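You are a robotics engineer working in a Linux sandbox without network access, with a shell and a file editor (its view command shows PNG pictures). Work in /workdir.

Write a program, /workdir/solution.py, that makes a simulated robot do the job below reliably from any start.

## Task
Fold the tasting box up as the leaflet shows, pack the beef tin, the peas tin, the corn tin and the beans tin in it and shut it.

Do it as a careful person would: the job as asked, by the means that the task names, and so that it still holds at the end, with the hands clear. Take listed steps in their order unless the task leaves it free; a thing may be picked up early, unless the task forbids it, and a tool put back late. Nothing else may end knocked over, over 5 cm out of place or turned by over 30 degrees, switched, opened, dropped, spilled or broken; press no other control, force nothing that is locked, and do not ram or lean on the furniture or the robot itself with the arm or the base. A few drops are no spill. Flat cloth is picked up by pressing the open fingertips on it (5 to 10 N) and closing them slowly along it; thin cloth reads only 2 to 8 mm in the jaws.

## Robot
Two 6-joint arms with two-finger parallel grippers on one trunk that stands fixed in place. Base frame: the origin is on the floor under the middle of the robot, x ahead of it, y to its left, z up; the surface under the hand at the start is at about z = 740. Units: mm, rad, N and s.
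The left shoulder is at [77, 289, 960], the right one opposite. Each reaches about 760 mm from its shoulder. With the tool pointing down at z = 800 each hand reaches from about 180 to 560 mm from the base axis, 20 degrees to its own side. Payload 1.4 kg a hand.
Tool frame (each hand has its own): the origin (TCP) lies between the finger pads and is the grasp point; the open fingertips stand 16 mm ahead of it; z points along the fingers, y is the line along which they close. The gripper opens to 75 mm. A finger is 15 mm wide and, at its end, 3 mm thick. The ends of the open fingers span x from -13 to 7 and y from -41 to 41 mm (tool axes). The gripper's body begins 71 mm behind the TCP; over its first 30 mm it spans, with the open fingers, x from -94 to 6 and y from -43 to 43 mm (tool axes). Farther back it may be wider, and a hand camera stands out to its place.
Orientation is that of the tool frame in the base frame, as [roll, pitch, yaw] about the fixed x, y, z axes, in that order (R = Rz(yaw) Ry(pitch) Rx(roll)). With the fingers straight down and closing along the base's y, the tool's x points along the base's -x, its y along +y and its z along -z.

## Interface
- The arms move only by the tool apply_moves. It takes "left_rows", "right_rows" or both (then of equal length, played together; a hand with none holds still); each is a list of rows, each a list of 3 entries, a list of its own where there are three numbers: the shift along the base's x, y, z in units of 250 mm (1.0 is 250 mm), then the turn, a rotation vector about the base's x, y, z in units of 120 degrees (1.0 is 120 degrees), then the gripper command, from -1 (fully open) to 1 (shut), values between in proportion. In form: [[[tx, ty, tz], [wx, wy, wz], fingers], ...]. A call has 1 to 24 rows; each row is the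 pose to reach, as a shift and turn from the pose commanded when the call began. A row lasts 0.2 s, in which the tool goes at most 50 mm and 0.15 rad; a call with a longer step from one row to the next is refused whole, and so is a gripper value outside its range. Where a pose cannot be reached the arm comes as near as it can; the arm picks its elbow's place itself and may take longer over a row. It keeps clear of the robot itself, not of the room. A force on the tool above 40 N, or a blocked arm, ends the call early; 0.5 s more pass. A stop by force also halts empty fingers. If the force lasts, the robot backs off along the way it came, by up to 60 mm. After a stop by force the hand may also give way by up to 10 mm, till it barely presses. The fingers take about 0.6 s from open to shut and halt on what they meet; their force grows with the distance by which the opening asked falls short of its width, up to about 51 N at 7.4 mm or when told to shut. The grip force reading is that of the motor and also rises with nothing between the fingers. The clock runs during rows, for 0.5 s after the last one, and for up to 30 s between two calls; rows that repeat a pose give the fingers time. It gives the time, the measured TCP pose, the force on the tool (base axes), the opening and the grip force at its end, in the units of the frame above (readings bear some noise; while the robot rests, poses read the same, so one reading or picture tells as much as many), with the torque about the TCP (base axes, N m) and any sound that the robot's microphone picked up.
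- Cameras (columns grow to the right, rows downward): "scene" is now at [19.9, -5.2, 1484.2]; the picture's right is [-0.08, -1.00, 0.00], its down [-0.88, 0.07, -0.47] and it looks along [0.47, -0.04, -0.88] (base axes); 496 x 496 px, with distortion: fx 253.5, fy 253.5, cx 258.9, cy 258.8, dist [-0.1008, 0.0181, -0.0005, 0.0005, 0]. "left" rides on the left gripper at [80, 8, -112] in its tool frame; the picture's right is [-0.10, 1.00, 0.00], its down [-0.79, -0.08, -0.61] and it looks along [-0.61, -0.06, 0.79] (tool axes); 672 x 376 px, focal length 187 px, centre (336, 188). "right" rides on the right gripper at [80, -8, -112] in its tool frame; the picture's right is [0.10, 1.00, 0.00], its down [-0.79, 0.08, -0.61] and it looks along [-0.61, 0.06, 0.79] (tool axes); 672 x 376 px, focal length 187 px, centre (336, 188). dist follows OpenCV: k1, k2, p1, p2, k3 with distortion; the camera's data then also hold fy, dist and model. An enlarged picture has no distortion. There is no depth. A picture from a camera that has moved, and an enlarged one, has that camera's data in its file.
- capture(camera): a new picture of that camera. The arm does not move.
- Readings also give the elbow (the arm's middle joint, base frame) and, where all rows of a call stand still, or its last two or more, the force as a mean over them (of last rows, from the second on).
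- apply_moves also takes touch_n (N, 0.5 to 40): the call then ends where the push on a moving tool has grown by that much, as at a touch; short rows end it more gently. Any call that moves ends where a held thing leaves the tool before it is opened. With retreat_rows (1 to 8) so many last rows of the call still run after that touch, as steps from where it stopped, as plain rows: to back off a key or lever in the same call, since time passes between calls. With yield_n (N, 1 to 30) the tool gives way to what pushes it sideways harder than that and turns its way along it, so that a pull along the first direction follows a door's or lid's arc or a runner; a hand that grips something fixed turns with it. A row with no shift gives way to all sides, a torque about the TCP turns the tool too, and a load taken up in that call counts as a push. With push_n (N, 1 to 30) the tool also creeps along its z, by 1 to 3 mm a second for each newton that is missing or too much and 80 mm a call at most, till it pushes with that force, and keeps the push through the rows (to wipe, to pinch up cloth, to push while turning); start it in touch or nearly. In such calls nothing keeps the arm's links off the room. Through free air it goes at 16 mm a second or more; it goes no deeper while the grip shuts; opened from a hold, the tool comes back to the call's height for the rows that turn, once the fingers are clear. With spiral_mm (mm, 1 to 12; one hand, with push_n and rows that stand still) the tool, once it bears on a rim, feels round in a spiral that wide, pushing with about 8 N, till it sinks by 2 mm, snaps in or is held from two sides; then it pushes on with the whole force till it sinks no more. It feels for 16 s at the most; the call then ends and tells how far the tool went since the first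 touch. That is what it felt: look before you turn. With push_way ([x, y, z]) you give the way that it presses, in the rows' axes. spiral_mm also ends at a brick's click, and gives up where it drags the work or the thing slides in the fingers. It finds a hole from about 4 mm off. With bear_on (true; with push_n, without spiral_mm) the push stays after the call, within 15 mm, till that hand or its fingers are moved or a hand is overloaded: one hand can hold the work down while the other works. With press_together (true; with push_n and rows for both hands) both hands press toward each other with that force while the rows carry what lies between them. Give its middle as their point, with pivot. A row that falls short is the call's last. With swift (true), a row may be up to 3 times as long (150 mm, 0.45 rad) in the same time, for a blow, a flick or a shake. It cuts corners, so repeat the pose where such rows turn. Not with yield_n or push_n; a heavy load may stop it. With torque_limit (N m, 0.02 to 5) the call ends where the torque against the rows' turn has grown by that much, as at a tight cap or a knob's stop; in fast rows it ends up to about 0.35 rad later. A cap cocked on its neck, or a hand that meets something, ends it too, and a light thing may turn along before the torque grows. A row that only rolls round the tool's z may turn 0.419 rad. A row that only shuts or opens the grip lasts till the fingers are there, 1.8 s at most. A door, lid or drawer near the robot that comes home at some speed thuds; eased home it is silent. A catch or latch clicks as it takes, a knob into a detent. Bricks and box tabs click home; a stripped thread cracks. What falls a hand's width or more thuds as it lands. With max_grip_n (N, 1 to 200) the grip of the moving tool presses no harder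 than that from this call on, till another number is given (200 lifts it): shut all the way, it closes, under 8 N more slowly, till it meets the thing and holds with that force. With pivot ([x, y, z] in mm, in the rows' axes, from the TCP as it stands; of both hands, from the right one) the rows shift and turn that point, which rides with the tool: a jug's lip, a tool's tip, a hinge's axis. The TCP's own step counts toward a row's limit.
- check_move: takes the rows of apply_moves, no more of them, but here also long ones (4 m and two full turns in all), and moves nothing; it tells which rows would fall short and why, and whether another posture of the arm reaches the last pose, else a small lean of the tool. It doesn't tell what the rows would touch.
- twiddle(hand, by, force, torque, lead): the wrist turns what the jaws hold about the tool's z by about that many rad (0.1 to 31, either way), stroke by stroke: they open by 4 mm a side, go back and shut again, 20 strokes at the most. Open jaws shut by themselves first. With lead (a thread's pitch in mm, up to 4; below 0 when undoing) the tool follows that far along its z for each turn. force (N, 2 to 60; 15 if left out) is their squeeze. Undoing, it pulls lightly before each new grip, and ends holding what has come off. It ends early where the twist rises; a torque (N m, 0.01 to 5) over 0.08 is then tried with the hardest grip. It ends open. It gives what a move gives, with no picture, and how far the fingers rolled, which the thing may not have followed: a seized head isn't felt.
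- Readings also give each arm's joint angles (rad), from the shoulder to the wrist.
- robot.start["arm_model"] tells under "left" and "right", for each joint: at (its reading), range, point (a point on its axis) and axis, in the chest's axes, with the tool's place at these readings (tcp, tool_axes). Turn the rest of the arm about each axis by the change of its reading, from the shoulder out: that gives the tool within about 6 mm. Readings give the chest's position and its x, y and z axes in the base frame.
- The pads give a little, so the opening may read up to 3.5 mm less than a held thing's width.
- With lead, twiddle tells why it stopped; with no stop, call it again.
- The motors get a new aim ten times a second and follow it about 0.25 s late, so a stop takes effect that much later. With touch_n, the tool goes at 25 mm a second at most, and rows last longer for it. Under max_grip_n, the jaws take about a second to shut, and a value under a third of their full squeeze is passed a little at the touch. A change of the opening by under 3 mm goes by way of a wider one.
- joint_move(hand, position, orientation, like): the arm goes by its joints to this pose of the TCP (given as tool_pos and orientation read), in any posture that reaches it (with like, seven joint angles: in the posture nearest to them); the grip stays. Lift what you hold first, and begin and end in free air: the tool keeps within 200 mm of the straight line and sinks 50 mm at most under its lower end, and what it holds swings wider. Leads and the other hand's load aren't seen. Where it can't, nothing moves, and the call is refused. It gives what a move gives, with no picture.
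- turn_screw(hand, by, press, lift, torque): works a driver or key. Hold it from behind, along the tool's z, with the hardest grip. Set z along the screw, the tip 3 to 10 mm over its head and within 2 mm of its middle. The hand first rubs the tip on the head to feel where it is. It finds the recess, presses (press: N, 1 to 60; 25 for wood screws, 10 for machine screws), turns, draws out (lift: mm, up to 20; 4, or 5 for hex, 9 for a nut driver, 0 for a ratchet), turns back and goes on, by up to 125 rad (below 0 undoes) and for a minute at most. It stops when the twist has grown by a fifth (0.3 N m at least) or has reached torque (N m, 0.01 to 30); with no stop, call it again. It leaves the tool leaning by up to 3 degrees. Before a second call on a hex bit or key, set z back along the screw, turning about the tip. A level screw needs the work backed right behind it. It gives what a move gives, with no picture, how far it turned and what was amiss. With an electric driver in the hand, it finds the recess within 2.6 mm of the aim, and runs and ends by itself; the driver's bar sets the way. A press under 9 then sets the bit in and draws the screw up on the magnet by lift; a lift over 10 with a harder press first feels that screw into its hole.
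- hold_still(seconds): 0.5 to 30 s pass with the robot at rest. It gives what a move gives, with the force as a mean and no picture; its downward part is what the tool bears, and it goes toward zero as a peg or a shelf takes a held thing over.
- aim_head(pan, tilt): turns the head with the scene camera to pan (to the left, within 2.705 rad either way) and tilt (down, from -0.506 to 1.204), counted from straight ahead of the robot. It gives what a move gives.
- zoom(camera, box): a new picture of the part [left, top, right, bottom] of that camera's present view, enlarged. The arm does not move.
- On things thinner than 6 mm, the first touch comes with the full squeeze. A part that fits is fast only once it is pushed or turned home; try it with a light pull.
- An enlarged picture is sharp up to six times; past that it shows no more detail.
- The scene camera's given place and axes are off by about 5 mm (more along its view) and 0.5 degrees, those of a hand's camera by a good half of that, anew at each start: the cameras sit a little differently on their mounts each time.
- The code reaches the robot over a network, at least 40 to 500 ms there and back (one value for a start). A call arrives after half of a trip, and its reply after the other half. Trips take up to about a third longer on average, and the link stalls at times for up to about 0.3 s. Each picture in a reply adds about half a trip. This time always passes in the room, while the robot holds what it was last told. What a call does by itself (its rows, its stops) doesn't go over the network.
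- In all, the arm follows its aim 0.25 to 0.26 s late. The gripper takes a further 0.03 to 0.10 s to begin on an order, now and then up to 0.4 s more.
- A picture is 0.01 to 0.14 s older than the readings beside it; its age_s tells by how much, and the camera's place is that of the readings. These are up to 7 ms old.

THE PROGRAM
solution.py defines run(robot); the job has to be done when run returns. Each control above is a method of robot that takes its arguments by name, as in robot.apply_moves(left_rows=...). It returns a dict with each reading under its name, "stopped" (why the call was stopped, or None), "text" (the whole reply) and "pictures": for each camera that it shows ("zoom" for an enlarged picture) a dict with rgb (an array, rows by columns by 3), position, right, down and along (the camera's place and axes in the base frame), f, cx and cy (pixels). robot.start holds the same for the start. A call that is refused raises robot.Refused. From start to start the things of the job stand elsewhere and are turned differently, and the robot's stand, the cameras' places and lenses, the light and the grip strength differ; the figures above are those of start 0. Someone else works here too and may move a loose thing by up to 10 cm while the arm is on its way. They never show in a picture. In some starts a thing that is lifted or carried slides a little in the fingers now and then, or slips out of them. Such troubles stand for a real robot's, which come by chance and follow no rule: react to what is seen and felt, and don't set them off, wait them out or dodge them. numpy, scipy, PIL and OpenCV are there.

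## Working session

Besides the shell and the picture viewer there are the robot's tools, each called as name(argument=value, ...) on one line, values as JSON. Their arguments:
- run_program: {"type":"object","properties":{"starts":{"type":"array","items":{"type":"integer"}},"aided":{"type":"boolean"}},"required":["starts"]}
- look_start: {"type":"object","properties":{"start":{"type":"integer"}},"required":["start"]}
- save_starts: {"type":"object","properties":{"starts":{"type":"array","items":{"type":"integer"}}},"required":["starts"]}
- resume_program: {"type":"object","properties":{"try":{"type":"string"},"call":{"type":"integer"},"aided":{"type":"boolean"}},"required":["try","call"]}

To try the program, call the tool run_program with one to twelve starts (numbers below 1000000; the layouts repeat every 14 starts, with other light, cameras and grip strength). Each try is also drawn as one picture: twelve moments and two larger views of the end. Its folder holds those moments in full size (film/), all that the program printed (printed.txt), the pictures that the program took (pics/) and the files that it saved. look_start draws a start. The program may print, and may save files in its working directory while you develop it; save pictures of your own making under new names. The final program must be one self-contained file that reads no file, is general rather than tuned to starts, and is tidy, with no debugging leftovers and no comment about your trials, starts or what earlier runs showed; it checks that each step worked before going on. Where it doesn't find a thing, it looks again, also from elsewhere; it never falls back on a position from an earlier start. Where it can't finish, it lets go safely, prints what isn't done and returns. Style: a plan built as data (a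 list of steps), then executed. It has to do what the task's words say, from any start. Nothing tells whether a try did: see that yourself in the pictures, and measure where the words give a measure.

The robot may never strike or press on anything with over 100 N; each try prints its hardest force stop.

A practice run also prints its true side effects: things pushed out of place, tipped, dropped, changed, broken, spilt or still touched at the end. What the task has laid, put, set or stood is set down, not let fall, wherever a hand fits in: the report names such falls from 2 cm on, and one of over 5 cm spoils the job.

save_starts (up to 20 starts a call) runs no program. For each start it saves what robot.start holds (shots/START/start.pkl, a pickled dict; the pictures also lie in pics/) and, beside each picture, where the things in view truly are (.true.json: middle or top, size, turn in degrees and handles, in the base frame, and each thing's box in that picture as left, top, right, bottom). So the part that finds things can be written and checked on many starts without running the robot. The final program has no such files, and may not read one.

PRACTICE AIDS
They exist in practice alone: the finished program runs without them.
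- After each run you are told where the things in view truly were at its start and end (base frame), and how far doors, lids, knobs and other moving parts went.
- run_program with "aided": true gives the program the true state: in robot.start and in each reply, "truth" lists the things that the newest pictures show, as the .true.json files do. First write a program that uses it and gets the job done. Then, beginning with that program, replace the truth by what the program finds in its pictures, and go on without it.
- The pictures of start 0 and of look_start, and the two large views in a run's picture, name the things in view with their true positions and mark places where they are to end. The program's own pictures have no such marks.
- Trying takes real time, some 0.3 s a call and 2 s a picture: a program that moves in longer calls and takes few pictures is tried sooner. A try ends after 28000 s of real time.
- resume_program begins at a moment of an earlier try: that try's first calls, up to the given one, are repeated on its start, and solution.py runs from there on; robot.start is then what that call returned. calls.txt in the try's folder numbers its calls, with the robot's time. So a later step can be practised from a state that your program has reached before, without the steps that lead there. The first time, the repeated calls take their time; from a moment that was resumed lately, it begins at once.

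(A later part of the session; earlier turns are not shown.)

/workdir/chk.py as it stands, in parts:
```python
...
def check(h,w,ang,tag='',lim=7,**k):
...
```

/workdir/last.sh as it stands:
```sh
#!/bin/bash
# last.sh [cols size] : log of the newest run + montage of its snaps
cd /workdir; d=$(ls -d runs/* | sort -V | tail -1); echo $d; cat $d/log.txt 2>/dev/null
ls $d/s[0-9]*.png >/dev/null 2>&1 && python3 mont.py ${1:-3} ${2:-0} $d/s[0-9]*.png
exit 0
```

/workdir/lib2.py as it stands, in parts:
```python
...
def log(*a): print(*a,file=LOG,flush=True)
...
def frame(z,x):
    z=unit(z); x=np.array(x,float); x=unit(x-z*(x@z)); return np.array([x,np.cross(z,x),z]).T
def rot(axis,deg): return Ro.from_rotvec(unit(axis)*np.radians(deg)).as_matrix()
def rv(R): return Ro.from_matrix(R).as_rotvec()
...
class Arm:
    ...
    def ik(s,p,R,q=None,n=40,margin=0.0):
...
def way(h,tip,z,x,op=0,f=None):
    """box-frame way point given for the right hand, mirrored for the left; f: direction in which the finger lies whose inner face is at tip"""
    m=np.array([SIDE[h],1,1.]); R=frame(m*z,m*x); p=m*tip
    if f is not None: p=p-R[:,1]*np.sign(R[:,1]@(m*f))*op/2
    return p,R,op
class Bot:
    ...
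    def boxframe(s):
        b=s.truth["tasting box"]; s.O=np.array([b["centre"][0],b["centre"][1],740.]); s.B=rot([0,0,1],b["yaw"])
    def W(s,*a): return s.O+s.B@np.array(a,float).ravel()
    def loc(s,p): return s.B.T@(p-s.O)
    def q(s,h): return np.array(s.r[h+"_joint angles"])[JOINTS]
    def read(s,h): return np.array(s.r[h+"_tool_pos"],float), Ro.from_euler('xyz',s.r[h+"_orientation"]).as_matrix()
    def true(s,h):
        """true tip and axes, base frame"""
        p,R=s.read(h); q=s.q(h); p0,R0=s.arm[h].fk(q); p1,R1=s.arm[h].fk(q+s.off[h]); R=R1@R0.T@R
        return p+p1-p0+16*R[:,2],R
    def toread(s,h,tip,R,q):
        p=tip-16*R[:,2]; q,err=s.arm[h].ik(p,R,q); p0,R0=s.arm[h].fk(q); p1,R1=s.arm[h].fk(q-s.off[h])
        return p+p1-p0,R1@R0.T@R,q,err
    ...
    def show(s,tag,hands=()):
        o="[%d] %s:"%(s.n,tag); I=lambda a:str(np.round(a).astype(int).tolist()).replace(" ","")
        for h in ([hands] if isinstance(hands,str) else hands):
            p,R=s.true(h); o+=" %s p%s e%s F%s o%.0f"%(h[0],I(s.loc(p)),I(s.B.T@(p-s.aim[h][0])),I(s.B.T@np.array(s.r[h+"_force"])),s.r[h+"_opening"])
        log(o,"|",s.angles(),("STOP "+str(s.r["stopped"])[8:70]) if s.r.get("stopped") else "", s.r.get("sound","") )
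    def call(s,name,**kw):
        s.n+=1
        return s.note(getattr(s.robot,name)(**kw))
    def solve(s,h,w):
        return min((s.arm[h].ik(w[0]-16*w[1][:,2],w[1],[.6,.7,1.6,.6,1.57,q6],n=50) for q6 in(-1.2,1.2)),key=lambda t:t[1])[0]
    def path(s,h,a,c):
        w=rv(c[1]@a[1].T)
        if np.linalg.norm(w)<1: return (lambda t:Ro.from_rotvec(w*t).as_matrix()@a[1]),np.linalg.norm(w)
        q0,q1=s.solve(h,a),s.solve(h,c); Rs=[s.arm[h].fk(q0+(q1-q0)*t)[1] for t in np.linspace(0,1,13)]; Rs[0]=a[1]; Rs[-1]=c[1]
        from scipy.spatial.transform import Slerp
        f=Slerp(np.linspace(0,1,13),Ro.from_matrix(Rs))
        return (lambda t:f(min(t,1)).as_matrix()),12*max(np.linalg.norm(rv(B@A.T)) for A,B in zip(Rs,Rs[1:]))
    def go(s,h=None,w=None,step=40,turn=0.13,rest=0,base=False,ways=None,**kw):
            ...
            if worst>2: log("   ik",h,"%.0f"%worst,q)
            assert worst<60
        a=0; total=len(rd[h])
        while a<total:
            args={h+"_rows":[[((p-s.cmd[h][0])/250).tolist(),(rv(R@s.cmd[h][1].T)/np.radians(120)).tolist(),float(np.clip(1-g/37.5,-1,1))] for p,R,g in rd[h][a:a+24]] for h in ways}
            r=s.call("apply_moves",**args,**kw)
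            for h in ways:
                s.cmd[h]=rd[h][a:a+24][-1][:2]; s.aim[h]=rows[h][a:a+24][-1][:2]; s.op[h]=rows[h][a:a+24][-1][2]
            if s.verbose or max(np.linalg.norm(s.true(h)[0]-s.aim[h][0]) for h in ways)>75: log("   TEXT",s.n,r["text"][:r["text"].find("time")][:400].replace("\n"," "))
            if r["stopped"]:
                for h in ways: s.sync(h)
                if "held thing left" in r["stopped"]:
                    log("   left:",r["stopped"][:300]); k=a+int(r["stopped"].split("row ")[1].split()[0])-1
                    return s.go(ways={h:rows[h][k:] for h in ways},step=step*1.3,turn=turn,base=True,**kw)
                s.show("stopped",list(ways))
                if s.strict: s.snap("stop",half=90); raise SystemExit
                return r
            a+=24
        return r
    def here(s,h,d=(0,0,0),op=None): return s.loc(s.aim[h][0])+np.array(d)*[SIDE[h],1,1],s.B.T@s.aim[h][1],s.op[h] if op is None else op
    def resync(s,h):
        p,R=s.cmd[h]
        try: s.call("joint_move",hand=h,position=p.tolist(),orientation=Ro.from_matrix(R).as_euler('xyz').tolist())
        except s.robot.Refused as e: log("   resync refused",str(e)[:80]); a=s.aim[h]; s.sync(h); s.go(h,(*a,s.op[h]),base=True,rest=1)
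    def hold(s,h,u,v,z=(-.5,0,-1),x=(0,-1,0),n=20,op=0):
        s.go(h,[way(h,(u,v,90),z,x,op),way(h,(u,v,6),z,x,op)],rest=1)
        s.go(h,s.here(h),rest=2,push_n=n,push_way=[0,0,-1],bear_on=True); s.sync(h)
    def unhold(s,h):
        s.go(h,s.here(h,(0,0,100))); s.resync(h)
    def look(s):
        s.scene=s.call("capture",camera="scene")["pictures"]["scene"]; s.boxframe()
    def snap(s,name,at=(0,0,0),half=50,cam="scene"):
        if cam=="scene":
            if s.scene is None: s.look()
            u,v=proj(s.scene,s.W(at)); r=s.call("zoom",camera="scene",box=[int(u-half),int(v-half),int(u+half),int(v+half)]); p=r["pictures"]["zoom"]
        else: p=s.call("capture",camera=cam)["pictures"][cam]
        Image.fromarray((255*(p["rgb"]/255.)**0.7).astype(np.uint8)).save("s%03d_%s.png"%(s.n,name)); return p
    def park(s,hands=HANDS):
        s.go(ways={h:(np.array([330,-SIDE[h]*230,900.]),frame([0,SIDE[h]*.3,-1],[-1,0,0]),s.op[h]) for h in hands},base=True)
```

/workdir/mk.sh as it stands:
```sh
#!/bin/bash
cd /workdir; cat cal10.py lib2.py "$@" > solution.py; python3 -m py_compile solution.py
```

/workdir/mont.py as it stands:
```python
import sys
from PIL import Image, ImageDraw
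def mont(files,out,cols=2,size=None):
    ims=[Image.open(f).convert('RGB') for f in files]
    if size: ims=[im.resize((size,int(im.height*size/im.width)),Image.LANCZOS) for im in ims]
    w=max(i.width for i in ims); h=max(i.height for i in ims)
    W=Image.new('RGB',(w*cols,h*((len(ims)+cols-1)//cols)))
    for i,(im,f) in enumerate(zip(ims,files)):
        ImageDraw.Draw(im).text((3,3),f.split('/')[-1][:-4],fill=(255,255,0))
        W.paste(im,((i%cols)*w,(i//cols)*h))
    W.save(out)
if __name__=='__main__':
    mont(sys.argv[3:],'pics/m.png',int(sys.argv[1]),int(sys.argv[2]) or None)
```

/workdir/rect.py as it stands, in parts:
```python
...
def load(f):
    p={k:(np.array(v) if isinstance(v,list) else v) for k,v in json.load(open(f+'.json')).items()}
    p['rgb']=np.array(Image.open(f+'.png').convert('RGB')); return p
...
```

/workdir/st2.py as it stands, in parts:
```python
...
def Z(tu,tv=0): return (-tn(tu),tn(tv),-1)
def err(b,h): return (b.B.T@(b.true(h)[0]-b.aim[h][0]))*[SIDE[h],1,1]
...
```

resume_program(try="035_start10", call=146, aided=true)

```text
start 10: the program ran to its end; ended at 217 s after 6 calls; force stops 0; side effects: tasting box is still touched; tasting box inner is still touched; picture: runs/037_start10/film.png
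truly, at the start (base frame, mm): tasting box middle [403.0, 40.0, 741.0], turned -86.0 degrees; beef tin middle [214.0, 257.0, 750.0], turned 88.0 degrees; tasting box inside top [405.0, 40.0, 743.0], turned -86.0 degrees; peas tin middle [488.0, 292.0, 750.0], turned 14.0 degrees; corn tin middle [229.0, -272.0, 750.0], turned -59.0 degrees; beans tin middle [345.0, -193.0, 750.0], turned -159.0 degrees; tasting box right front ear middle [311.0, -77.0, 741.0], turned to -0.0 degrees (shut 90.0, open 0.0); tasting box right side middle [410.0, -70.0, 741.0], turned to 0.0 degrees (shut 90.0, open 0.0); tasting box left front ear middle [296.0, 143.0, 741.0], turned to -0.0 degrees (shut 90.0, open 0.0); tasting box right back ear middle [507.0, -63.0, 741.0], turned to 0.0 degrees (shut 90.0, open 0.0); tasting box left side middle [396.0, 150.0, 741.0], turned to 0.0 degrees (shut 90.0, open 0.0); tasting box front wall middle [306.0, 33.0, 741.0], turned to -0.0 degrees (shut 90.0, open 0.0); tasting box wall top middle [279.0, 31.0, 741.0], turned to -0.0 degrees (shut 90.0, open 0.0); tasting box inner wall middle [252.0, 30.0, 741.0], turned to 0.0 degrees (shut 90.0, open 0.0); tasting box back wall middle [501.0, 46.0, 741.0], turned to -0.0 degrees (shut 90.0, open 0.0); tasting box left back ear middle [493.0, 156.0, 741.0], turned to 0.0 degrees (shut 90.0, open 0.0)
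truly, at the end (base frame, mm): tasting box middle [412.0, 29.0, 741.0], turned -85.0 degrees; beef tin middle [214.0, 257.0, 750.0], turned 88.0 degrees; tasting box inside top [414.0, 30.0, 743.0], turned -85.0 degrees; peas tin middle [488.0, 292.0, 750.0], turned 14.0 degrees; corn tin middle [229.0, -272.0, 750.0], turned -59.0 degrees; beans tin middle [345.0, -193.0, 750.0], turned -159.0 degrees; tasting box inner wall middle [353.0, 24.0, 770.0], turned to 87.9 degrees (shut 90.0, open 0.0); tasting box front wall middle [337.0, 23.0, 765.0], turned to 87.7 degrees (shut 90.0, open 0.0); tasting box right front ear middle [347.0, -34.0, 765.0], turned to 89.5 degrees (shut 90.0, open 0.0); tasting box wall top middle [340.0, 23.0, 790.0], turned to 69.2 degrees (shut 90.0, open 0.0); tasting box left side middle [405.0, 116.0, 765.0], turned to 90.1 degrees (shut 90.0, open 0.0); tasting box left front ear middle [336.0, 80.0, 765.0], turned to 89.5 degrees (shut 90.0, open 0.0); tasting box right side middle [420.0, -57.0, 765.0], turned to 90.1 degrees (shut 90.0, open 0.0); tasting box left back ear middle [477.0, 95.0, 765.0], turned to 90.0 degrees (shut 90.0, open 0.0); tasting box back wall middle [510.0, 38.0, 741.0], turned to 0.1 degrees (shut 90.0, open 0.0); tasting box right back ear middle [486.0, -24.0, 765.0], turned to 93.6 degrees (shut 90.0, open 0.0)
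truly, parts that move: tasting box right front ear turns from 90 (shut) to 0 (open) degrees: -0 at the start, -0 to 111.3 on the way, 89.5 at the end; tasting box right side turns from 90 (shut) to 0 (open) degrees: 0 at the start, 0 to 90.2 on the way, 90.1 at the end; tasting box left front ear turns from 90 (shut) to 0 (open) degrees: -0 at the start, -0 to 111.3 on the way, 89.5 at the end; tasting box right back ear turns from 90 (shut) to 0 (open) degrees: 0 at the start, 0 to 93.8 on the way, 93.6 at the end; tasting box left side turns from 90 (shut) to 0 (open) degrees: 0 at the start, 0 to 90.2 on the way, 90.1 at the end; tasting box front wall turns from 90 (shut) to 0 (open) degrees: -0 at the start, -0 to 95.7 on the way, 87.7 at the end; tasting box wall top turns from 90 (shut) to 0 (open) degrees: -0 at the start, -0 to 97.9 on the way, 69.2 at the end; tasting box inner wall turns from 90 (shut) to 0 (open) degrees: 0 at the start, -1.4 to 113.1 on the way, 87.9 at the end
```

```bash
cd /workdir && ./last.sh 2 | cut -c1-700
```

```text
runs/037_start10
[147] start: r p[18,-64,15] e[0,0,0] F[0,-2,8] o25 | FW=89 IW=58 WT=98 box[0 0 1] y-85 t0  
[148] down: r p[19,-62,14] e[-1,2,1] F[-1,0,2] o31 | FW=89 IW=56 WT=97 box[0 0 1] y-85 t0  
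[149] shut: r p[20,-71,13] e[0,-1,1] F[-1,-1,9] o9 | FW=90 IW=113 WT=67 box[0 0 1] y-85 t0  
44.1 None ['stopped', 'text', 'time', 'chest position', 'chest axes', 'head pan, tilt', 'truth', 'pictures']
[150] shut: r p[20,-71,13] e[0,-1,1] F[-1,-1,9] o9 | FW=90 IW=113 WT=67 box[0 0 1] y-85 t0  
44.6 None ['stopped', 'text', 'time', 'chest position', 'chest axes', 'head pan, tilt', 'truth', 'pictures']
[151] up: r p[20,-70,14] e[0,0,-2] F[-1,-2,2] o9 | FW=90 IW=113 WT=67 box[0 0 1] y-85 t0  
44.4 ['stopped', 'text', 'time', 'chest position', 'chest axes', 'head pan, tilt', 'truth', 'pictures']
[152] open: r p[21,-65,14] e[1,5,-2] F[0,1,1] o30 | FW=88 IW=88 WT=69 box[1 0 1] y-85 t0  
```

```bash
cd /workdir && cat > e13.py <<'E'
def run(robot):
    b=Bot(robot); b.n=146; b.look(); h="right"; b.only=["FW","WT","IW"]; b.show("start",h)
    I=lambda v,w,t,op=0,lean=25:way(h,(20,v,w),Z(lean,t),(1,0,0),op,(0,1,0))
    def sh(t):
        b.show(t,h); r=b.r; log("     grip",r["right_gripper_force"],[(k,r[k]) for k in r if 'left' not in k and 'right' not in k and k not in('stopped', 'text', 'time', 'chest position', 'chest axes', 'head pan, tilt', 'truth', 'pictures')])
    b.go(h,[I(-50,22,-2,28)],step=5,rest=1); sh("down")
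    b.go(h,I(-70,22,-2,0),step=50,rest=6,max_grip_n=20); sh("shut")
    for w in (17,12,7,2): b.go(h,I(-70,w,-2,0),step=2,rest=1); sh("w%d"%w)
    b.go(h,b.here(h,op=30),rest=3); sh("open")
E
./mk.sh st2.py e13.py
```

```text
(no output)
```

resume_program(try="035_start10", call=146, aided=true)

```text
start 10: the program ran to its end; ended at 220 s after 8 calls; force stops 0; side effects: tasting box is still touched; tasting box inner is still touched; picture: runs/038_start10/film.png
truly, at the start (base frame, mm): tasting box middle [403.0, 40.0, 741.0], turned -86.0 degrees; beef tin middle [214.0, 257.0, 750.0], turned 88.0 degrees; tasting box inside top [405.0, 40.0, 743.0], turned -86.0 degrees; peas tin middle [488.0, 292.0, 750.0], turned 14.0 degrees; corn tin middle [229.0, -272.0, 750.0], turned -59.0 degrees; beans tin middle [345.0, -193.0, 750.0], turned -159.0 degrees; tasting box right front ear middle [311.0, -77.0, 741.0], turned to -0.0 degrees (shut 90.0, open 0.0); tasting box right side middle [410.0, -70.0, 741.0], turned to 0.0 degrees (shut 90.0, open 0.0); tasting box left front ear middle [296.0, 143.0, 741.0], turned to -0.0 degrees (shut 90.0, open 0.0); tasting box right back ear middle [507.0, -63.0, 741.0], turned to 0.0 degrees (shut 90.0, open 0.0); tasting box left side middle [396.0, 150.0, 741.0], turned to 0.0 degrees (shut 90.0, open 0.0); tasting box front wall middle [306.0, 33.0, 741.0], turned to -0.0 degrees (shut 90.0, open 0.0); tasting box wall top middle [279.0, 31.0, 741.0], turned to -0.0 degrees (shut 90.0, open 0.0); tasting box inner wall middle [252.0, 30.0, 741.0], turned to 0.0 degrees (shut 90.0, open 0.0); tasting box back wall middle [501.0, 46.0, 741.0], turned to -0.0 degrees (shut 90.0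, open 0.0); tasting box left back ear middle [493.0, 156.0, 741.0], turned to 0.0 degrees (shut 90.0, open 0.0)
truly, at the end (base frame, mm): tasting box middle [413.0, 28.0, 741.0], turned -85.0 degrees; beef tin middle [214.0, 257.0, 750.0], turned 88.0 degrees; tasting box inside top [414.0, 28.0, 743.0], turned -85.0 degrees; peas tin middle [488.0, 292.0, 750.0], turned 14.0 degrees; corn tin middle [229.0, -272.0, 750.0], turned -59.0 degrees; beans tin middle [345.0, -193.0, 750.0], turned -159.0 degrees; tasting box inner wall middle [354.0, 22.0, 767.0], turned to 62.7 degrees (shut 90.0, open 0.0); tasting box front wall middle [338.0, 21.0, 765.0], turned to 88.6 degrees (shut 90.0, open 0.0); tasting box wall top middle [341.0, 21.0, 788.0], turned to 94.7 degrees (shut 90.0, open 0.0); tasting box left side middle [404.0, 114.0, 765.0], turned to 89.7 degrees (shut 90.0, open 0.0); tasting box left front ear middle [337.0, 78.0, 765.0], turned to 89.5 degrees (shut 90.0, open 0.0); tasting box right side middle [421.0, -58.0, 765.0], turned to 90.0 degrees (shut 90.0, open 0.0); tasting box left back ear middle [477.0, 95.0, 765.0], turned to 90.0 degrees (shut 90.0, open 0.0); tasting box back wall middle [510.0, 37.0, 741.0], turned to 0.1 degrees (shut 90.0, open 0.0); tasting box right back ear middle [487.0, -25.0, 765.0], turned to 93.6 degrees (shut 90.0, open 0.0); tasting box lid middle [602.0, 46.0, 742.0], turned to -0.1 degrees (shut 90.0, open 0.0)
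truly, parts that move: tasting box right front ear turns from 90 (shut) to 0 (open) degrees: -0 at the start, -0 to -0 on the way, -0 at the end; tasting box right side turns from 90 (shut) to 0 (open) degrees: 0 at the start, 0 to 90.2 on the way, 90 at the end; tasting box left front ear turns from 90 (shut) to 0 (open) degrees: -0 at the start, -0 to 90 on the way, 89.5 at the end; tasting box right back ear turns from 90 (shut) to 0 (open) degrees: 0 at the start, 0 to 93.6 on the way, 93.6 at the end; tasting box left side turns from 90 (shut) to 0 (open) degrees: 0 at the start, 0 to 90.2 on the way, 89.7 at the end; tasting box front wall turns from 90 (shut) to 0 (open) degrees: -0 at the start, -0 to 90.5 on the way, 88.6 at the end; tasting box wall top turns from 90 (shut) to 0 (open) degrees: -0 at the start, -0 to 97.5 on the way, 94.7 at the end; tasting box inner wall turns from 90 (shut) to 0 (open) degrees: 0 at the start, 0 to 68.8 on the way, 62.7 at the end
```

```bash
cd /workdir && ./last.sh 2 | cut -c1-700
```

```text
runs/038_start10
[147] start: r p[18,-64,15] e[0,0,0] F[0,-2,8] o25 | FW=89 IW=58 WT=98 box[0 0 1] y-85 t0  
[148] down: r p[21,-61,20] e[1,3,-2] F[-1,-4,-2] o28 | FW=89 IW=53 WT=97 box[2 1 1] y-85 t0  
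     grip 3.1 []
[149] shut: r p[21,-65,20] e[1,5,-2] F[-1,3,1] o21 | FW=90 IW=64 WT=94 box[2 1 1] y-85 t0  
     grip 15.9 []
[150] w17: r p[21,-66,19] e[1,4,2] F[3,-2,10] o21 | FW=90 IW=66 WT=93 box[2 1 1] y-85 t0  
     grip 16.3 []
[151] w12: r p[21,-66,18] e[1,4,6] F[3,-3,20] o21 | FW=90 IW=67 WT=92 box[2 1 1] y-85 t0  
     grip 16.6 []
[152] w7: r p[21,-66,16] e[1,4,9] F[6,-5,28] o21 | FW=90 IW=68 WT=90 box[2 1 1] y-85 t0  
     grip 16.8 []
[153] w2: r p[22,-68,12] e[2,2,10] F[6,-4,29] o21 | FW=90 IW=69 WT=90 box[2 1 1] y-85 t0  
     grip 17.3 []
[154] open: r p[21,-65,4] e[1,5,2] F[1,-1,8] o30 | FW=89 IW=63 WT=95 box[2 1 1] y-85 t0  
     grip 0.0 []
```

```bash
cd /workdir && cat > e13.py <<'E'
def run(robot):
    b=Bot(robot); b.n=146; b.look(); h="right"; b.only=["FW","WT","IW"]; b.show("start",h)
    I=lambda v,w,t,op=0,lean=25:way(h,(20,v,w),Z(lean,t),(1,0,0),op,(0,1,0))
    def sh(t):
        b.show(t,h); r=b.r; log("     grip",r["right_gripper_force"],[(k,r[k]) for k in r if 'left' not in k and 'right' not in k and k not in('stopped', 'text', 'time', 'chest position', 'chest axes', 'head pan, tilt', 'truth', 'pictures')])
    b.go(h,[I(-51,16,-2,28)],step=5,rest=1); sh("down")
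    b.go(h,I(-70,16,-2,0),step=50,rest=4); sh("shut")
    b.go(h,I(-70,16,-2,0),step=50,rest=2,max_grip_n=22); sh("soft")
    for w in (10,5,0,-5): b.go(h,I(-70,w,-2,0),step=2,rest=1); sh("w%d"%w)
    b.go(h,I(-70,10,-2,0)); b.go(h,b.here(h,op=30),rest=3); sh("open")
E
./mk.sh st2.py e13.py
```

```text
(no output)
```

resume_program(try="035_start10", call=146, aided=true)

```text
start 10: the program ran to its end; ended at 222 s after 10 calls; force stops 0; side effects: tasting box is still touched; picture: runs/039_start10/film.png
truly, at the start (base frame, mm): tasting box middle [403.0, 40.0, 741.0], turned -86.0 degrees; beef tin middle [214.0, 257.0, 750.0], turned 88.0 degrees; tasting box inside top [405.0, 40.0, 743.0], turned -86.0 degrees; peas tin middle [488.0, 292.0, 750.0], turned 14.0 degrees; corn tin middle [229.0, -272.0, 750.0], turned -59.0 degrees; beans tin middle [345.0, -193.0, 750.0], turned -159.0 degrees; tasting box right front ear middle [311.0, -77.0, 741.0], turned to -0.0 degrees (shut 90.0, open 0.0); tasting box right side middle [410.0, -70.0, 741.0], turned to 0.0 degrees (shut 90.0, open 0.0); tasting box left front ear middle [296.0, 143.0, 741.0], turned to -0.0 degrees (shut 90.0, open 0.0); tasting box right back ear middle [507.0, -63.0, 741.0], turned to 0.0 degrees (shut 90.0, open 0.0); tasting box left side middle [396.0, 150.0, 741.0], turned to 0.0 degrees (shut 90.0, open 0.0); tasting box front wall middle [306.0, 33.0, 741.0], turned to -0.0 degrees (shut 90.0, open 0.0); tasting box wall top middle [279.0, 31.0, 741.0], turned to -0.0 degrees (shut 90.0, open 0.0); tasting box inner wall middle [252.0, 30.0, 741.0], turned to 0.0 degrees (shut 90.0, open 0.0); tasting box back wall middle [501.0, 46.0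, 741.0], turned to -0.0 degrees (shut 90.0, open 0.0); tasting box left back ear middle [493.0, 156.0, 741.0], turned to 0.0 degrees (shut 90.0, open 0.0)
truly, at the end (base frame, mm): tasting box middle [412.0, 29.0, 741.0], turned -85.0 degrees; beef tin middle [214.0, 257.0, 750.0], turned 88.0 degrees; tasting box inside top [414.0, 29.0, 743.0], turned -85.0 degrees; peas tin middle [488.0, 292.0, 750.0], turned 14.0 degrees; corn tin middle [229.0, -272.0, 750.0], turned -59.0 degrees; beans tin middle [345.0, -193.0, 750.0], turned -159.0 degrees; tasting box inner wall middle [345.0, 23.0, 767.0], turned to 103.8 degrees (shut 90.0, open 0.0); tasting box front wall middle [338.0, 22.0, 765.0], turned to 89.6 degrees (shut 90.0, open 0.0); tasting box wall top middle [342.0, 22.0, 789.0], turned to 75.0 degrees (shut 90.0, open 0.0); tasting box left side middle [405.0, 115.0, 765.0], turned to 90.1 degrees (shut 90.0, open 0.0); tasting box left front ear middle [337.0, 79.0, 765.0], turned to 89.6 degrees (shut 90.0, open 0.0); tasting box left back ear middle [477.0, 95.0, 765.0], turned to 90.0 degrees (shut 90.0, open 0.0); tasting box right side middle [420.0, -57.0, 765.0], turned to 90.2 degrees (shut 90.0, open 0.0); tasting box back wall middle [510.0, 38.0, 741.0], turned to 0.1 degrees (shut 90.0, open 0.0); tasting box right back ear middle [487.0, -25.0, 765.0], turned to 93.6 degrees (shut 90.0, open 0.0); tasting box lid middle [602.0, 46.0, 742.0], turned to -0.1 degrees (shut 90.0, open 0.0)
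truly, parts that move: tasting box right front ear turns from 90 (shut) to 0 (open) degrees: -0 at the start, -0 to -0 on the way, -0 at the end; tasting box right side turns from 90 (shut) to 0 (open) degrees: 0 at the start, 0 to 90.3 on the way, 90.2 at the end; tasting box left front ear turns from 90 (shut) to 0 (open) degrees: -0 at the start, -0 to 90 on the way, 89.6 at the end; tasting box right back ear turns from 90 (shut) to 0 (open) degrees: 0 at the start, 0 to 93.6 on the way, 93.6 at the end; tasting box left side turns from 90 (shut) to 0 (open) degrees: 0 at the start, 0 to 90.2 on the way, 90.1 at the end; tasting box front wall turns from 90 (shut) to 0 (open) degrees: -0 at the start, -0 to 90.5 on the way, 89.6 at the end; tasting box wall top turns from 90 (shut) to 0 (open) degrees: -0 at the start, -0 to 97.5 on the way, 75 at the end; tasting box inner wall turns from 90 (shut) to 0 (open) degrees: 0 at the start, 0 to 110.8 on the way, 103.8 at the end
```

```bash
cd /workdir && ./last.sh 2 | cut -c1-700
```

```text
runs/039_start10
[147] start: r p[18,-64,15] e[0,0,0] F[0,-2,8] o25 | FW=89 IW=58 WT=98 box[0 0 1] y-85 t0  
[148] down: r p[19,-62,15] e[-1,3,-1] F[-1,-4,0] o28 | FW=89 IW=56 WT=97 box[0 0 1] y-85 t0  
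     grip 3.3 []
[149] shut: r p[20,-70,16] e[0,0,0] F[-2,-1,4] o9 | FW=90 IW=111 WT=69 box[1 0 1] y-85 t0  
     grip 35.1 []
[150] soft: r p[20,-70,16] e[0,0,0] F[-2,-1,4] o9 | FW=90 IW=111 WT=69 box[1 0 1] y-85 t0  
     grip 35.5 []
[151] w10: r p[20,-71,14] e[0,-1,4] F[0,-1,18] o9 | FW=90 IW=111 WT=69 box[1 0 1] y-85 t0  
     grip 35.2 []
[152] w5: r p[21,-71,13] e[1,-1,8] F[3,-5,26] o9 | FW=90 IW=110 WT=70 box[1 0 1] y-85 t0  
     grip 35.7 []
[153] w0: r p[22,-72,10] e[2,-2,10] F[4,-4,29] o9 | FW=90 IW=110 WT=70 box[1 0 1] y-85 t0  
     grip 35.8 []
[154] w-5: r p[22,-74,7] e[2,-4,12] F[6,-7,37] o9 | FW=90 IW=108 WT=72 box[1 0 1] y-85 t0  
     grip 35.9 []
[156] open: r p[18,-71,16] e[-2,-1,6] F[0,0,-1] o30 | FW=90 IW=104 WT=75 box[1 0 1] y-85 t0  
     grip 0.1 []
```

```bash
cd /workdir && cat > e13.py <<'E'
def run(robot):
    b=Bot(robot); b.n=156; b.look(); h="right"; b.only=["FW","WT","IW"]; b.show("start",h)
    def sh(t):
        b.show(t,h); r=b.r; log("     grip",r["right_gripper_force"],[(k,r[k]) for k in r if 'left' not in k and 'right' not in k and k not in('stopped', 'text', 'time', 'chest position', 'chest axes', 'head pan, tilt', 'truth', 'pictures')])
    b.go(h,b.here(h,(25,0,60))); b.resync(h); sh("up")
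    I=lambda w:way(h,(40,-69,w),Z(15),(0,-1,0))
    b.go(h,I(75),rest=2); b.go(h,I(56),rest=1); sh("above")
    for n in (8,14,20,26): b.go(h,b.here(h),rest=3,push_n=n,push_way=[0,0,-1]); sh("push%d"%n)
    b.go(h,b.here(h,(0,0,60))); sh("off"); b.resync(h); b.unhold("left"); b.park(); b.only=None; sh("end"); b.snap("box",half=45)
E
./mk.sh st2.py e13.py
```

```text
(no output)
```

resume_program(try="039_start10", call=156, aided=true)

```text
start 10: the program ran to its end; ended at 240 s after 15 calls; force stops 0; side effects: none; picture: runs/040_start10/film.png
truly, at the start (base frame, mm): tasting box middle [403.0, 40.0, 741.0], turned -86.0 degrees; beef tin middle [214.0, 257.0, 750.0], turned 88.0 degrees; tasting box inside top [405.0, 40.0, 743.0], turned -86.0 degrees; peas tin middle [488.0, 292.0, 750.0], turned 14.0 degrees; corn tin middle [229.0, -272.0, 750.0], turned -59.0 degrees; beans tin middle [345.0, -193.0, 750.0], turned -159.0 degrees; tasting box right front ear middle [311.0, -77.0, 741.0], turned to -0.0 degrees (shut 90.0, open 0.0); tasting box right side middle [410.0, -70.0, 741.0], turned to 0.0 degrees (shut 90.0, open 0.0); tasting box left front ear middle [296.0, 143.0, 741.0], turned to -0.0 degrees (shut 90.0, open 0.0); tasting box right back ear middle [507.0, -63.0, 741.0], turned to 0.0 degrees (shut 90.0, open 0.0); tasting box left side middle [396.0, 150.0, 741.0], turned to 0.0 degrees (shut 90.0, open 0.0); tasting box front wall middle [306.0, 33.0, 741.0], turned to -0.0 degrees (shut 90.0, open 0.0); tasting box wall top middle [279.0, 31.0, 741.0], turned to -0.0 degrees (shut 90.0, open 0.0); tasting box inner wall middle [252.0, 30.0, 741.0], turned to 0.0 degrees (shut 90.0, open 0.0); tasting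 box back wall middle [501.0, 46.0, 741.0], turned to -0.0 degrees (shut 90.0, open 0.0); tasting box left back ear middle [493.0, 156.0, 741.0], turned to 0.0 degrees (shut 90.0, open 0.0)
truly, at the end (base frame, mm): tasting box middle [412.0, 29.0, 741.0], turned -85.0 degrees; beef tin middle [214.0, 257.0, 750.0], turned 88.0 degrees; tasting box inside top [413.0, 29.0, 743.0], turned -85.0 degrees; peas tin middle [488.0, 292.0, 750.0], turned 14.0 degrees; corn tin middle [229.0, -272.0, 750.0], turned -59.0 degrees; beans tin middle [345.0, -193.0, 750.0], turned -159.0 degrees; tasting box left side middle [404.0, 115.0, 765.0], turned to 90.0 degrees (shut 90.0, open 0.0); tasting box left front ear middle [336.0, 80.0, 765.0], turned to 89.6 degrees (shut 90.0, open 0.0); tasting box wall top middle [341.0, 23.0, 788.0], turned to 91.8 degrees (shut 90.0, open 0.0); tasting box left back ear middle [477.0, 95.0, 765.0], turned to 90.0 degrees (shut 90.0, open 0.0); tasting box right side middle [419.0, -57.0, 765.0], turned to 90.0 degrees (shut 90.0, open 0.0); tasting box right front ear middle [346.0, -35.0, 765.0], turned to 89.6 degrees (shut 90.0, open 0.0); tasting box inner wall middle [345.0, 23.0, 765.0], turned to 87.4 degrees (shut 90.0, open 0.0); tasting box front wall middle [338.0, 22.0, 765.0], turned to 89.4 degrees (shut 90.0, open 0.0); tasting box right back ear middle [486.0, -25.0, 765.0], turned to 93.6 degrees (shut 90.0, open 0.0); tasting box back wall middle [509.0, 38.0, 742.0], turned to 0.0 degrees (shut 90.0, open 0.0)
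truly, parts that move: tasting box right front ear turns from 90 (shut) to 0 (open) degrees: -0 at the start, -0 to 89.6 on the way, 89.6 at the end; tasting box right side turns from 90 (shut) to 0 (open) degrees: 0 at the start, 0 to 90.3 on the way, 90 at the end; tasting box left front ear turns from 90 (shut) to 0 (open) degrees: -0 at the start, -0 to 90 on the way, 89.6 at the end; tasting box right back ear turns from 90 (shut) to 0 (open) degrees: 0 at the start, 0 to 93.6 on the way, 93.6 at the end; tasting box left side turns from 90 (shut) to 0 (open) degrees: 0 at the start, 0 to 90.2 on the way, 90 at the end; tasting box front wall turns from 90 (shut) to 0 (open) degrees: -0 at the start, -0 to 90.5 on the way, 89.4 at the end; tasting box wall top turns from 90 (shut) to 0 (open) degrees: -0 at the start, -0 to 97.5 on the way, 91.8 at the end; tasting box inner wall turns from 90 (shut) to 0 (open) degrees: 0 at the start, 0 to 110.8 on the way, 87.4 at the end
```

```bash
cd /workdir && ./last.sh 2 | cut -c1-700
```

```text
runs/040_start10
[157] start: r p[17,-71,16] e[0,0,0] F[0,0,0] o30 | FW=90 IW=104 WT=75 box[0 0 1] y-85 t0  
[159] up: r p[44,-69,73] e[2,2,-3] F[-1,1,-2] o30 | FW=90 IW=103 WT=76 box[0 0 1] y-85 t0  
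     grip 0.0 []
[161] above: r p[40,-71,60] e[0,-2,4] F[0,-1,3] o0 | FW=90 IW=103 WT=76 box[1 0 1] y-85 t0  
     grip 41.0 []
[162] push8: r p[39,-72,50] e[-1,-3,-6] F[1,1,10] o0 | FW=90 IW=98 WT=81 box[1 0 1] y-85 t0  
     grip 40.8 [('heard', 'click, click')]
[163] push14: r p[39,-73,48] e[-1,-4,-8] F[3,0,14] o0 | FW=89 IW=95 WT=84 box[1 0 1] y-85 t0  
     grip 41.1 []
[164] push20: r p[39,-73,47] e[-1,-4,-9] F[5,1,22] o0 | FW=89 IW=89 WT=90 box[1 0 1] y-85 t0  
     grip 40.8 []
[165] push26: r p[39,-73,46] e[-1,-4,-10] F[8,1,27] o0 | FW=89 IW=87 WT=92 box[1 0 1] y-85 t0  
     grip 40.0 []
[166] off: r p[39,-65,89] e[-1,4,-27] F[0,0,-2] o0 | FW=89 IW=87 WT=92 box[1 0 1] y-85 t0  
     grip 40.7 []
[170] end: r p[251,-102,159] e[0,2,-1] F[1,3,0] o0 | FW=89 IW=87 LBE=90 LFE=90 LS=90 RBE=94 RS=90 WT=92 box[0 0 1] y-85 t0  
     grip 40.8 []
```

View /workdir/runs/040_start10/film.png

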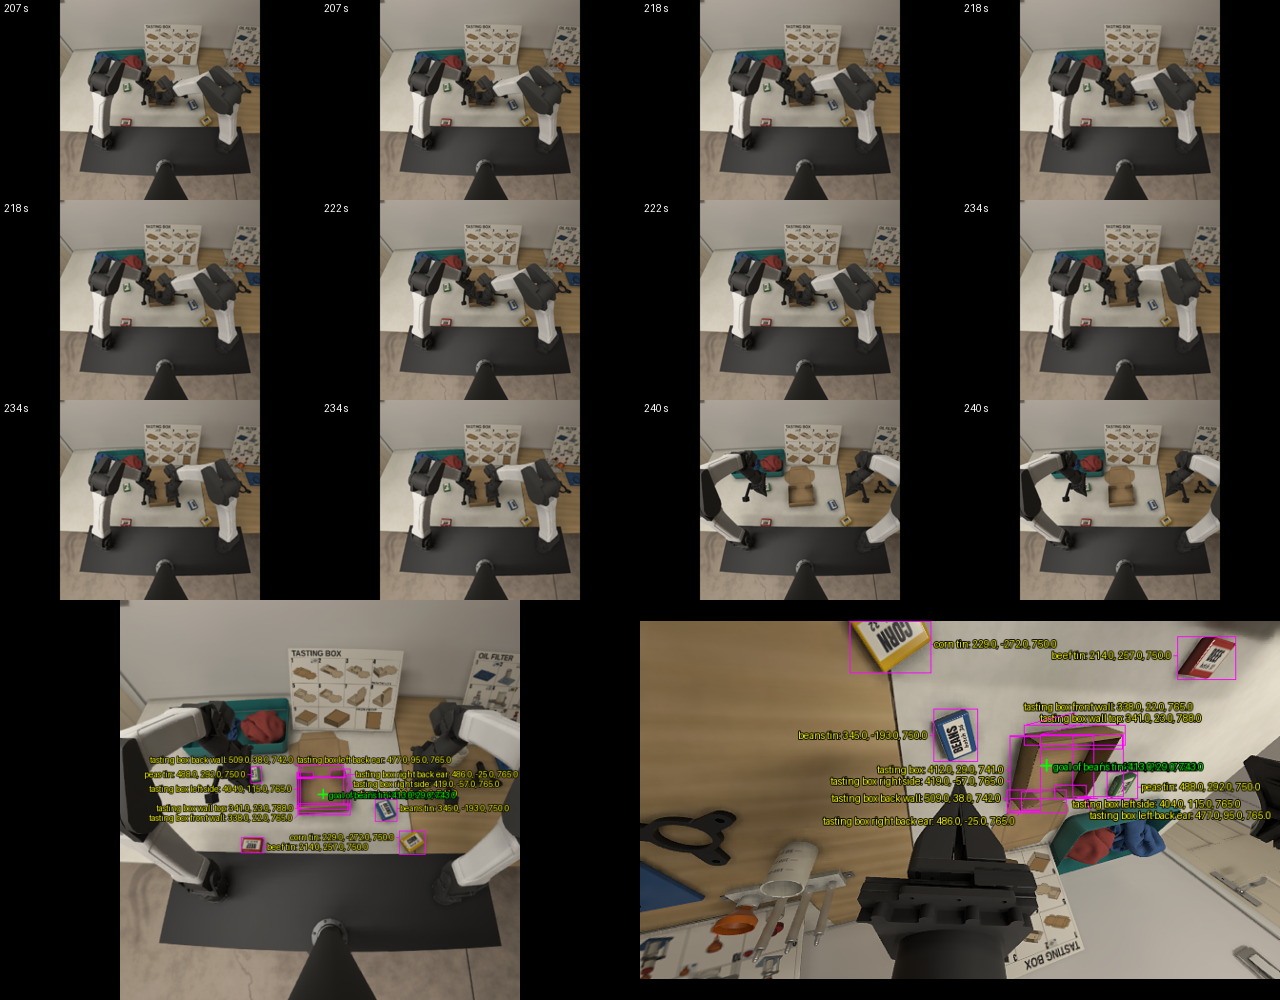

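```bash
cd /workdir
python3 -c "
import json
for t in json.load(open('shots/10/pics/000_scene.true.json')) if True else []: print(t)
" | cut -c1-260 | head -30
```

```text
time_s
things
```

```bash
cd /workdir && cat > st3.py <<'E'
def settle(b,h,w,n=2,tol=1.5,**kw):
    """go to w and correct what the readings say is left"""
    b.go(h,w,rest=1,**kw); p=np.array(w[0],float)
    for k in range(n):
        e=(b.true(h)[0] if kw.get("base") else b.loc(b.true(h)[0]))-w[0]
        if np.abs(e).max()<tol: break
        p=p-e*.8; b.go(h,(p,w[1],w[2]),rest=1,**kw)
    return p-w[0]
def shift(w,d,op=None): return (w[0]+d,w[1],w[2] if op is None else op)
def pull(b,x,y):
    h="right"; b.boxframe(); G=lambda w,op:way(h,(0,-71,w),Z(0,5),(1,0,0),op)
    b.go(h,[G(90,40),G(25,40)],rest=1); b.go(h,G(25,0),rest=4)
    b.O=np.array([x,y,740.]); b.B=rot([0,0,1],-90); b.go(h,G(25,0),step=15,rest=2); b.go(h,G(25,35),rest=3); b.go(h,G(100,35)); b.park(); b.look()
def pack(b,h,name,u,v):
    t=b.truth[name]; c=np.array([*t["centre"][:2],740.]); best=None
    for a in (0,180):
        x=rot([0,0,1],t["yaw"]+a)@[1,0,0]; w=(c+[0,0,10],frame([0,0,-1],x),75); q=b.solve(h,w)
        if best is None or abs(q[5])<best[0]: 
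            if b.arm[h].ik(w[0]-16*w[1][:,2],w[1],q)[1]<1: best=abs(q[5]),w
    w=best[1]; b.go(h,shift(w,[0,0,90]),base=True); d=settle(b,h,shift(w,[0,0,25]),base=True)
    b.go(h,shift(w,d),base=True,step=10,rest=1); f0=b.r[h+"_force"][2]; b.go(h,shift(w,d,0),base=True,rest=4); b.show("grasp",h)
    b.go(h,shift(w,d+[0,0,70],0),base=True,rest=3); log("  dF",b.r[h+"_force"][2]-f0)
    P=lambda w_,op=0:way(h,(u,v,w_),Z(0),(1,0,0),op)
    b.go(h,P(80)); d=settle(b,h,P(66)); b.go(h,shift(P(12),d),step=12,rest=1); b.show("set",h)
    b.go(h,shift(P(12,58),d),rest=3); b.go(h,shift(P(90,58),d)); b.park([h]); b.look(); log("  ",name,b.loc(np.array(b.truth[name]["centre"])),b.truth[name]["yaw"])
def wing_up(b,h,v=190,tv=12,deep=-2):
    g=OTHER[h]; name=h+" lid wing"; b.hold(g,25,v,z=Z(22,tv+3)); b.boxframe(); depth=64; b.only=[h[0].upper()+"LW","LID","BW"]
    T=lambda r,w:way(h,(120+r,v,w),Z(21,tv),(0,-1,0),75,(1,0,0))
    b.go(h,[T(12,90),T(10,10)])
    for k in range(6):
        b.go(h,[T(9,8),T(9,-2)],step=8)
        b.go(h,T(-depth,-2),step=6,push_n=4,push_way=[0,0,-1])
        for w in (7,12,17,22,27):
            b.go(h,T(-depth,w+2),step=3)
            if err(b,h)[0]<18: break
        b.show("lift %d"%w,h)
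        if b.truth[name]["now"]>25: break
        b.go(h,T(10,35)); b.resync(h); b.show("off")
    else: raise SystemExit
    b.go(h,[T(-20,36),T(0,42),T(6,70)]); b.resync(h); b.show("off")
    C=lambda u,w,t=37:way(h,(u,v,w),Z(t,tv),(0,-1,0))
    b.go(h,C(146,70),rest=2); b.go(h,C(136,11)); b.boxframe()
    b.go(h,[C(106,12),C(94,22),C(77,28),C(59,24,25),C(52,15,20)],step=15,rest=1); b.show("over",h)
    for w in (8,2,-4): b.go(h,C(52,w,20),step=4); b.show("press",h)
    b.go(h,[C(55,18,20),C(60,30),C(78,42),C(110,70)]); b.show("off")
    b.unhold(g); b.park(); b.look()
E
cat > e14.py <<'E'
def run(robot):
    b=Bot(robot); b.n=170; b.look(); b.only=["LBE","RBE"]
    pull(b,335,10); b.show("pulled")
    pack(b,"right","beans tin",36,31); pack(b,"left","peas tin",36,31); pack(b,"right","corn tin",36,-27); pack(b,"left","beef tin",36,-27); b.show("packed")
    for h in ("right","left"): wing_up(b,h)
    b.only=None; b.show("wings done"); b.snap("box",(0,80,0),half=60)
E
./mk.sh st2.py st3.py e14.py; python3 -c "
import pickle;s=pickle.load(open('shots/10/start.pkl','rb'))
import json
for t in json.load(open('shots/10/pics/000_scene.true.json'))['things'][:4]: print(t)"
```

```text
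{'name': 'tasting box', 'centre': [403.0, 40.0, 741.0], 'size': [173.0, 148.0, 3.0], 'yaw': -86.0, 'tilt': 0, 'foot_top_z': [740.0, 743.0], 'box': [218, 220, 279, 267]}
{'name': 'beef tin', 'centre': [214.0, 257.0, 750.0], 'size': [66.0, 52.0, 20.0], 'yaw': 88.0, 'tilt': 0, 'foot_top_z': [740.0, 760.0], 'box': [150, 294, 178, 313]}
{'name': 'tasting box inside', 'top': [405.0, 40.0, 743.0], 'size': [146.0, 111.0], 'yaw': -86.0}
{'name': 'peas tin', 'centre': [488.0, 292.0, 750.0], 'size': [66.0, 52.0, 20.0], 'yaw': 14.0, 'tilt': 0, 'foot_top_z': [740.0, 760.0], 'box': [158, 207, 175, 228]}
```

resume_program(try="040_start10", call=170, aided=true)

```text
start 10: the program ran to its end; ended at 404 s after 100 calls; force stops 0; side effects: none; picture: runs/041_start10/film.png
truly, at the start (base frame, mm): tasting box middle [403.0, 40.0, 741.0], turned -86.0 degrees; beef tin middle [214.0, 257.0, 750.0], turned 88.0 degrees; tasting box inside top [405.0, 40.0, 743.0], turned -86.0 degrees; peas tin middle [488.0, 292.0, 750.0], turned 14.0 degrees; corn tin middle [229.0, -272.0, 750.0], turned -59.0 degrees; beans tin middle [345.0, -193.0, 750.0], turned -159.0 degrees; tasting box right front ear middle [311.0, -77.0, 741.0], turned to -0.0 degrees (shut 90.0, open 0.0); tasting box right side middle [410.0, -70.0, 741.0], turned to 0.0 degrees (shut 90.0, open 0.0); tasting box left front ear middle [296.0, 143.0, 741.0], turned to -0.0 degrees (shut 90.0, open 0.0); tasting box right back ear middle [507.0, -63.0, 741.0], turned to 0.0 degrees (shut 90.0, open 0.0); tasting box left side middle [396.0, 150.0, 741.0], turned to 0.0 degrees (shut 90.0, open 0.0); tasting box front wall middle [306.0, 33.0, 741.0], turned to -0.0 degrees (shut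 90.0, open 0.0); tasting box wall top middle [279.0, 31.0, 741.0], turned to -0.0 degrees (shut 90.0, open 0.0); tasting box inner wall middle [252.0, 30.0, 741.0], turned to 0.0 degrees (shut 90.0, open 0.0); tasting box back wall middle [501.0, 46.0, 741.0], turned to -0.0 degrees (shut 90.0, open 0.0); tasting box left back ear middle [493.0, 156.0, 741.0], turned to 0.0 degrees (shut 90.0, open 0.0)
truly, at the end (base frame, mm): tasting box middle [326.0, 27.0, 741.0], turned -75.0 degrees; beef tin middle [214.0, 257.0, 750.0], turned 88.0 degrees; tasting box inside top [328.0, 27.0, 743.0], turned -75.0 degrees; peas tin middle [350.0, 75.0, 753.0], turned -76.0 degrees; corn tin middle [309.0, -14.0, 753.0], turned 105.0 degrees; beans tin middle [368.0, -1.0, 753.0], turned -75.0 degrees; tasting box right lid wing middle [539.0, -20.0, 742.0], turned to 0.0 degrees (shut 90.0, open 0.0); tasting box right back ear middle [412.0, -13.0, 765.0], turned to 86.4 degrees (shut 90.0, open 0.0); tasting box lid middle [510.0, 76.0, 742.0], turned to -0.0 degrees (shut 90.0, open 0.0); tasting box right side middle [348.0, -57.0, 765.0], turned to 90.0 degrees (shut 90.0, open 0.0); tasting box back wall middle [421.0, 52.0, 741.0], turned to 0.0 degrees (shut 90.0, open 0.0); tasting box lid flap middle [595.0, 98.0, 742.0], turned to 0.3 degrees (shut 90.0, open 0.0); tasting box left back ear middle [380.0, 103.0, 765.0], turned to 88.7 degrees (shut 90.0, open 0.0); tasting box left lid wing middle [487.0, 173.0, 742.0], turned to 0.0 degrees (shut 90.0, open 0.0); tasting box left side middle [304.0, 110.0, 765.0], turned to 89.9 degrees (shut 90.0, open 0.0); tasting box wall top middle [258.0, 9.0, 788.0], turned to 91.6 degrees (shut 90.0, open 0.0)
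truly, parts that move: tasting box right front ear turns from 90 (shut) to 0 (open) degrees: -0 at the start, -0 to -0 on the way, -0 at the end; tasting box right side turns from 90 (shut) to 0 (open) degrees: 0 at the start, 0 to 90.2 on the way, 90 at the end; tasting box left front ear turns from 90 (shut) to 0 (open) degrees: -0 at the start, -0 to 89.6 on the way, 89.6 at the end; tasting box right back ear turns from 90 (shut) to 0 (open) degrees: 0 at the start, 0 to 93.6 on the way, 86.4 at the end; tasting box left side turns from 90 (shut) to 0 (open) degrees: 0 at the start, 0 to 90.1 on the way, 89.9 at the end; tasting box front wall turns from 90 (shut) to 0 (open) degrees: -0 at the start, -0 to 89.6 on the way, 89.4 at the end; tasting box wall top turns from 90 (shut) to 0 (open) degrees: -0 at the start, -0 to 92.9 on the way, 91.6 at the end; tasting box inner wall turns from 90 (shut) to 0 (open) degrees: 0 at the start, 0 to 103.8 on the way, 87.5 at the end
```

```bash
cd /workdir && ./last.sh 2 | cut -c1-200
```

```text
runs/041_start10
[178] pulled: | LBE=90 RBE=93 box[0 0 2] y-88 t0  
[183] grasp: r p[202,6,9] e[-1,-1,1] F[1,-3,0] o52 | LBE=90 RBE=93 box[0 0 2] y-88 t0  
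  dF -4.6
[189] set: r p[37,31,15] e[1,-5,4] F[-1,0,4] o52 | LBE=90 RBE=93 box[0 0 1] y-88 t0  
   beans tin [37.1 30.7 13. ] -88.0
[198] grasp: l p[-279,164,10] e[-3,-3,1] F[0,1,1] o51 | LBE=90 RBE=86 box[0 0 1] y-88 t0  
  dF -3.9000000000000004
[203] set: l p[-40,30,13] e[-6,-5,2] F[-2,-3,5] o51 | LBE=90 RBE=86 box[0 0 1] y-88 t0  
   peas tin [-41.   30.4  13. ] -89.0
[212] grasp: r p[276,-114,8] e[-2,-3,1] F[1,-1,6] o51 | LBE=89 RBE=86 box[0 0 1] y-88 t0  
  dF -4.2
[217] set: r p[35,-29,14] e[-1,-5,2] F[0,-1,1] o51 | LBE=89 RBE=86 box[0 0 1] y-88 t0  
   corn tin [ 35.1 -27.2  13. ] 92.0
   TEXT 224 
   TEXT 225 
   TEXT 226 
   TEXT 227 
[227] grasp: l p[-256,-116,99] e[-9,-12,191] F[1,1,-1] o0 | LBE=89 RBE=86 box[0 0 1] y-88 t0  
   TEXT 228 
  dF -2.1
   TEXT 229 
   TEXT 230 
   TEXT 231 
   TEXT 232 
   TEXT 233 
[233] set: l p[-35,-27,20] e[-16,-13,185] F[0,1,1] o0 | LBE=89 RBE=86 box[0 0 1] y-88 t0  
   TEXT 234 
   TEXT 235 
   TEXT 236 
   beef tin [-252.  -111.3   10. ] 88.0
[237] packed: | LBE=89 RBE=86 box[0 0 1] y-88 t0  
   TEXT 238 
   TEXT 239 
[243] lift 7: r p[25,189,17] e[4,-1,-5] F[1,-2,-2] o75 |  box[-18  -7   1] y-75 t0  
[245] off: |  box[-18  -7   1] y-75 t0  
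[248] lift 7: r p[23,192,20] e[2,2,-2] F[0,0,-1] o75 |  box[-18  -7   1] y-75 t0  
[250] off: |  box[-18  -7   1] y-75 t0  
[253] lift 7: r p[23,191,20] e[2,1,-3] F[1,-2,-1] o75 |  box[-18  -7   1] y-75 t0  
[255] off: |  box[-18  -7   1] y-75 t0  
[258] lift 7: r p[24,190,17] e[3,0,-6] F[1,1,-2] o75 |  box[-18  -7   1] y-75 t0  
[260] off: |  box[-18  -7   1] y-75 t0  
[263] lift 7: r p[23,192,20] e[2,2,-3] F[-1,3,-1] o75 |  box[-18  -7   1] y-75 t0  
[265] off: |  box[-18  -7   1] y-75 t0  
[268] lift 7: r p[23,190,18] e[2,0,-4] F[0,-1,-1] o75 |  box[-18  -7   1] y-75 t0  
[270] off: |  box[-18  -7   1] y-75 t0  
```

```bash
cd /workdir && sed -n '219,223p' runs/041_start10/calls.txt && python3 - <<'E'
s=open('lib2.py').read()
s=s.replace('''    def here(s,h''','''    def check(s,h,ws,base=True):
        rows=[]; q=s.q(h)
        for p,R,g in ws:
            if not base: p,R=s.W(p),s.B@R
            p,R,q,err=s.toread(h,p,R,q); rows.append([((p-s.cmd[h][0])/250).tolist(),(rv(R@s.cmd[h][1].T)/np.radians(120)).tolist(),float(np.clip(1-g/37.5,-1,1))])
        return s.call("check_move",**{h+"_rows":rows})
    def here(s,h''')
s=s.replace('''log("   TEXT",s.n,r["text"][:r["text"].find("time")][:400].replace("\\n"," "))''','''s.show("LOST",list(ways)); raise SystemExit''')
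open('lib2.py','w').write(s)
E
cat > e14.py <<'E'
def run(robot):
    b=Bot(robot); b.n=221; b.look(); h="left"; c=np.array([214,257,750.])
    for a in (88,268):
        for lean in (-30,-15,0,15,30):
            R=rot([0,0,1],a)@rot([0,1,0],lean)@frame([0,0,-1],[1,0,0]); w=(c,R,75); q=b.solve(h,w); e=b.arm[h].ik(c-16*R[:,2],R,q)[1]
            f,ang=b.path(h,(*b.aim[h],0),w); p0=b.aim[h][0]
            r=b.check(h,[(p0+(c+[0,0,90]-p0)*t,f(t),75) for t in (.25,.5,.75,1)]+[w])
            log(a,lean,R[:,2],np.round(q*100)/1,"%.0f"%e,r["text"][:330].replace("\n"," "))
    log([k for k in r])
E
./mk.sh st2.py st3.py e14.py
```

```text
219 323.1 s apply_moves
220 326.3 s apply_moves
221 326.4 s capture
222 329.7 s apply_moves
223 330.5 s apply_moves
```

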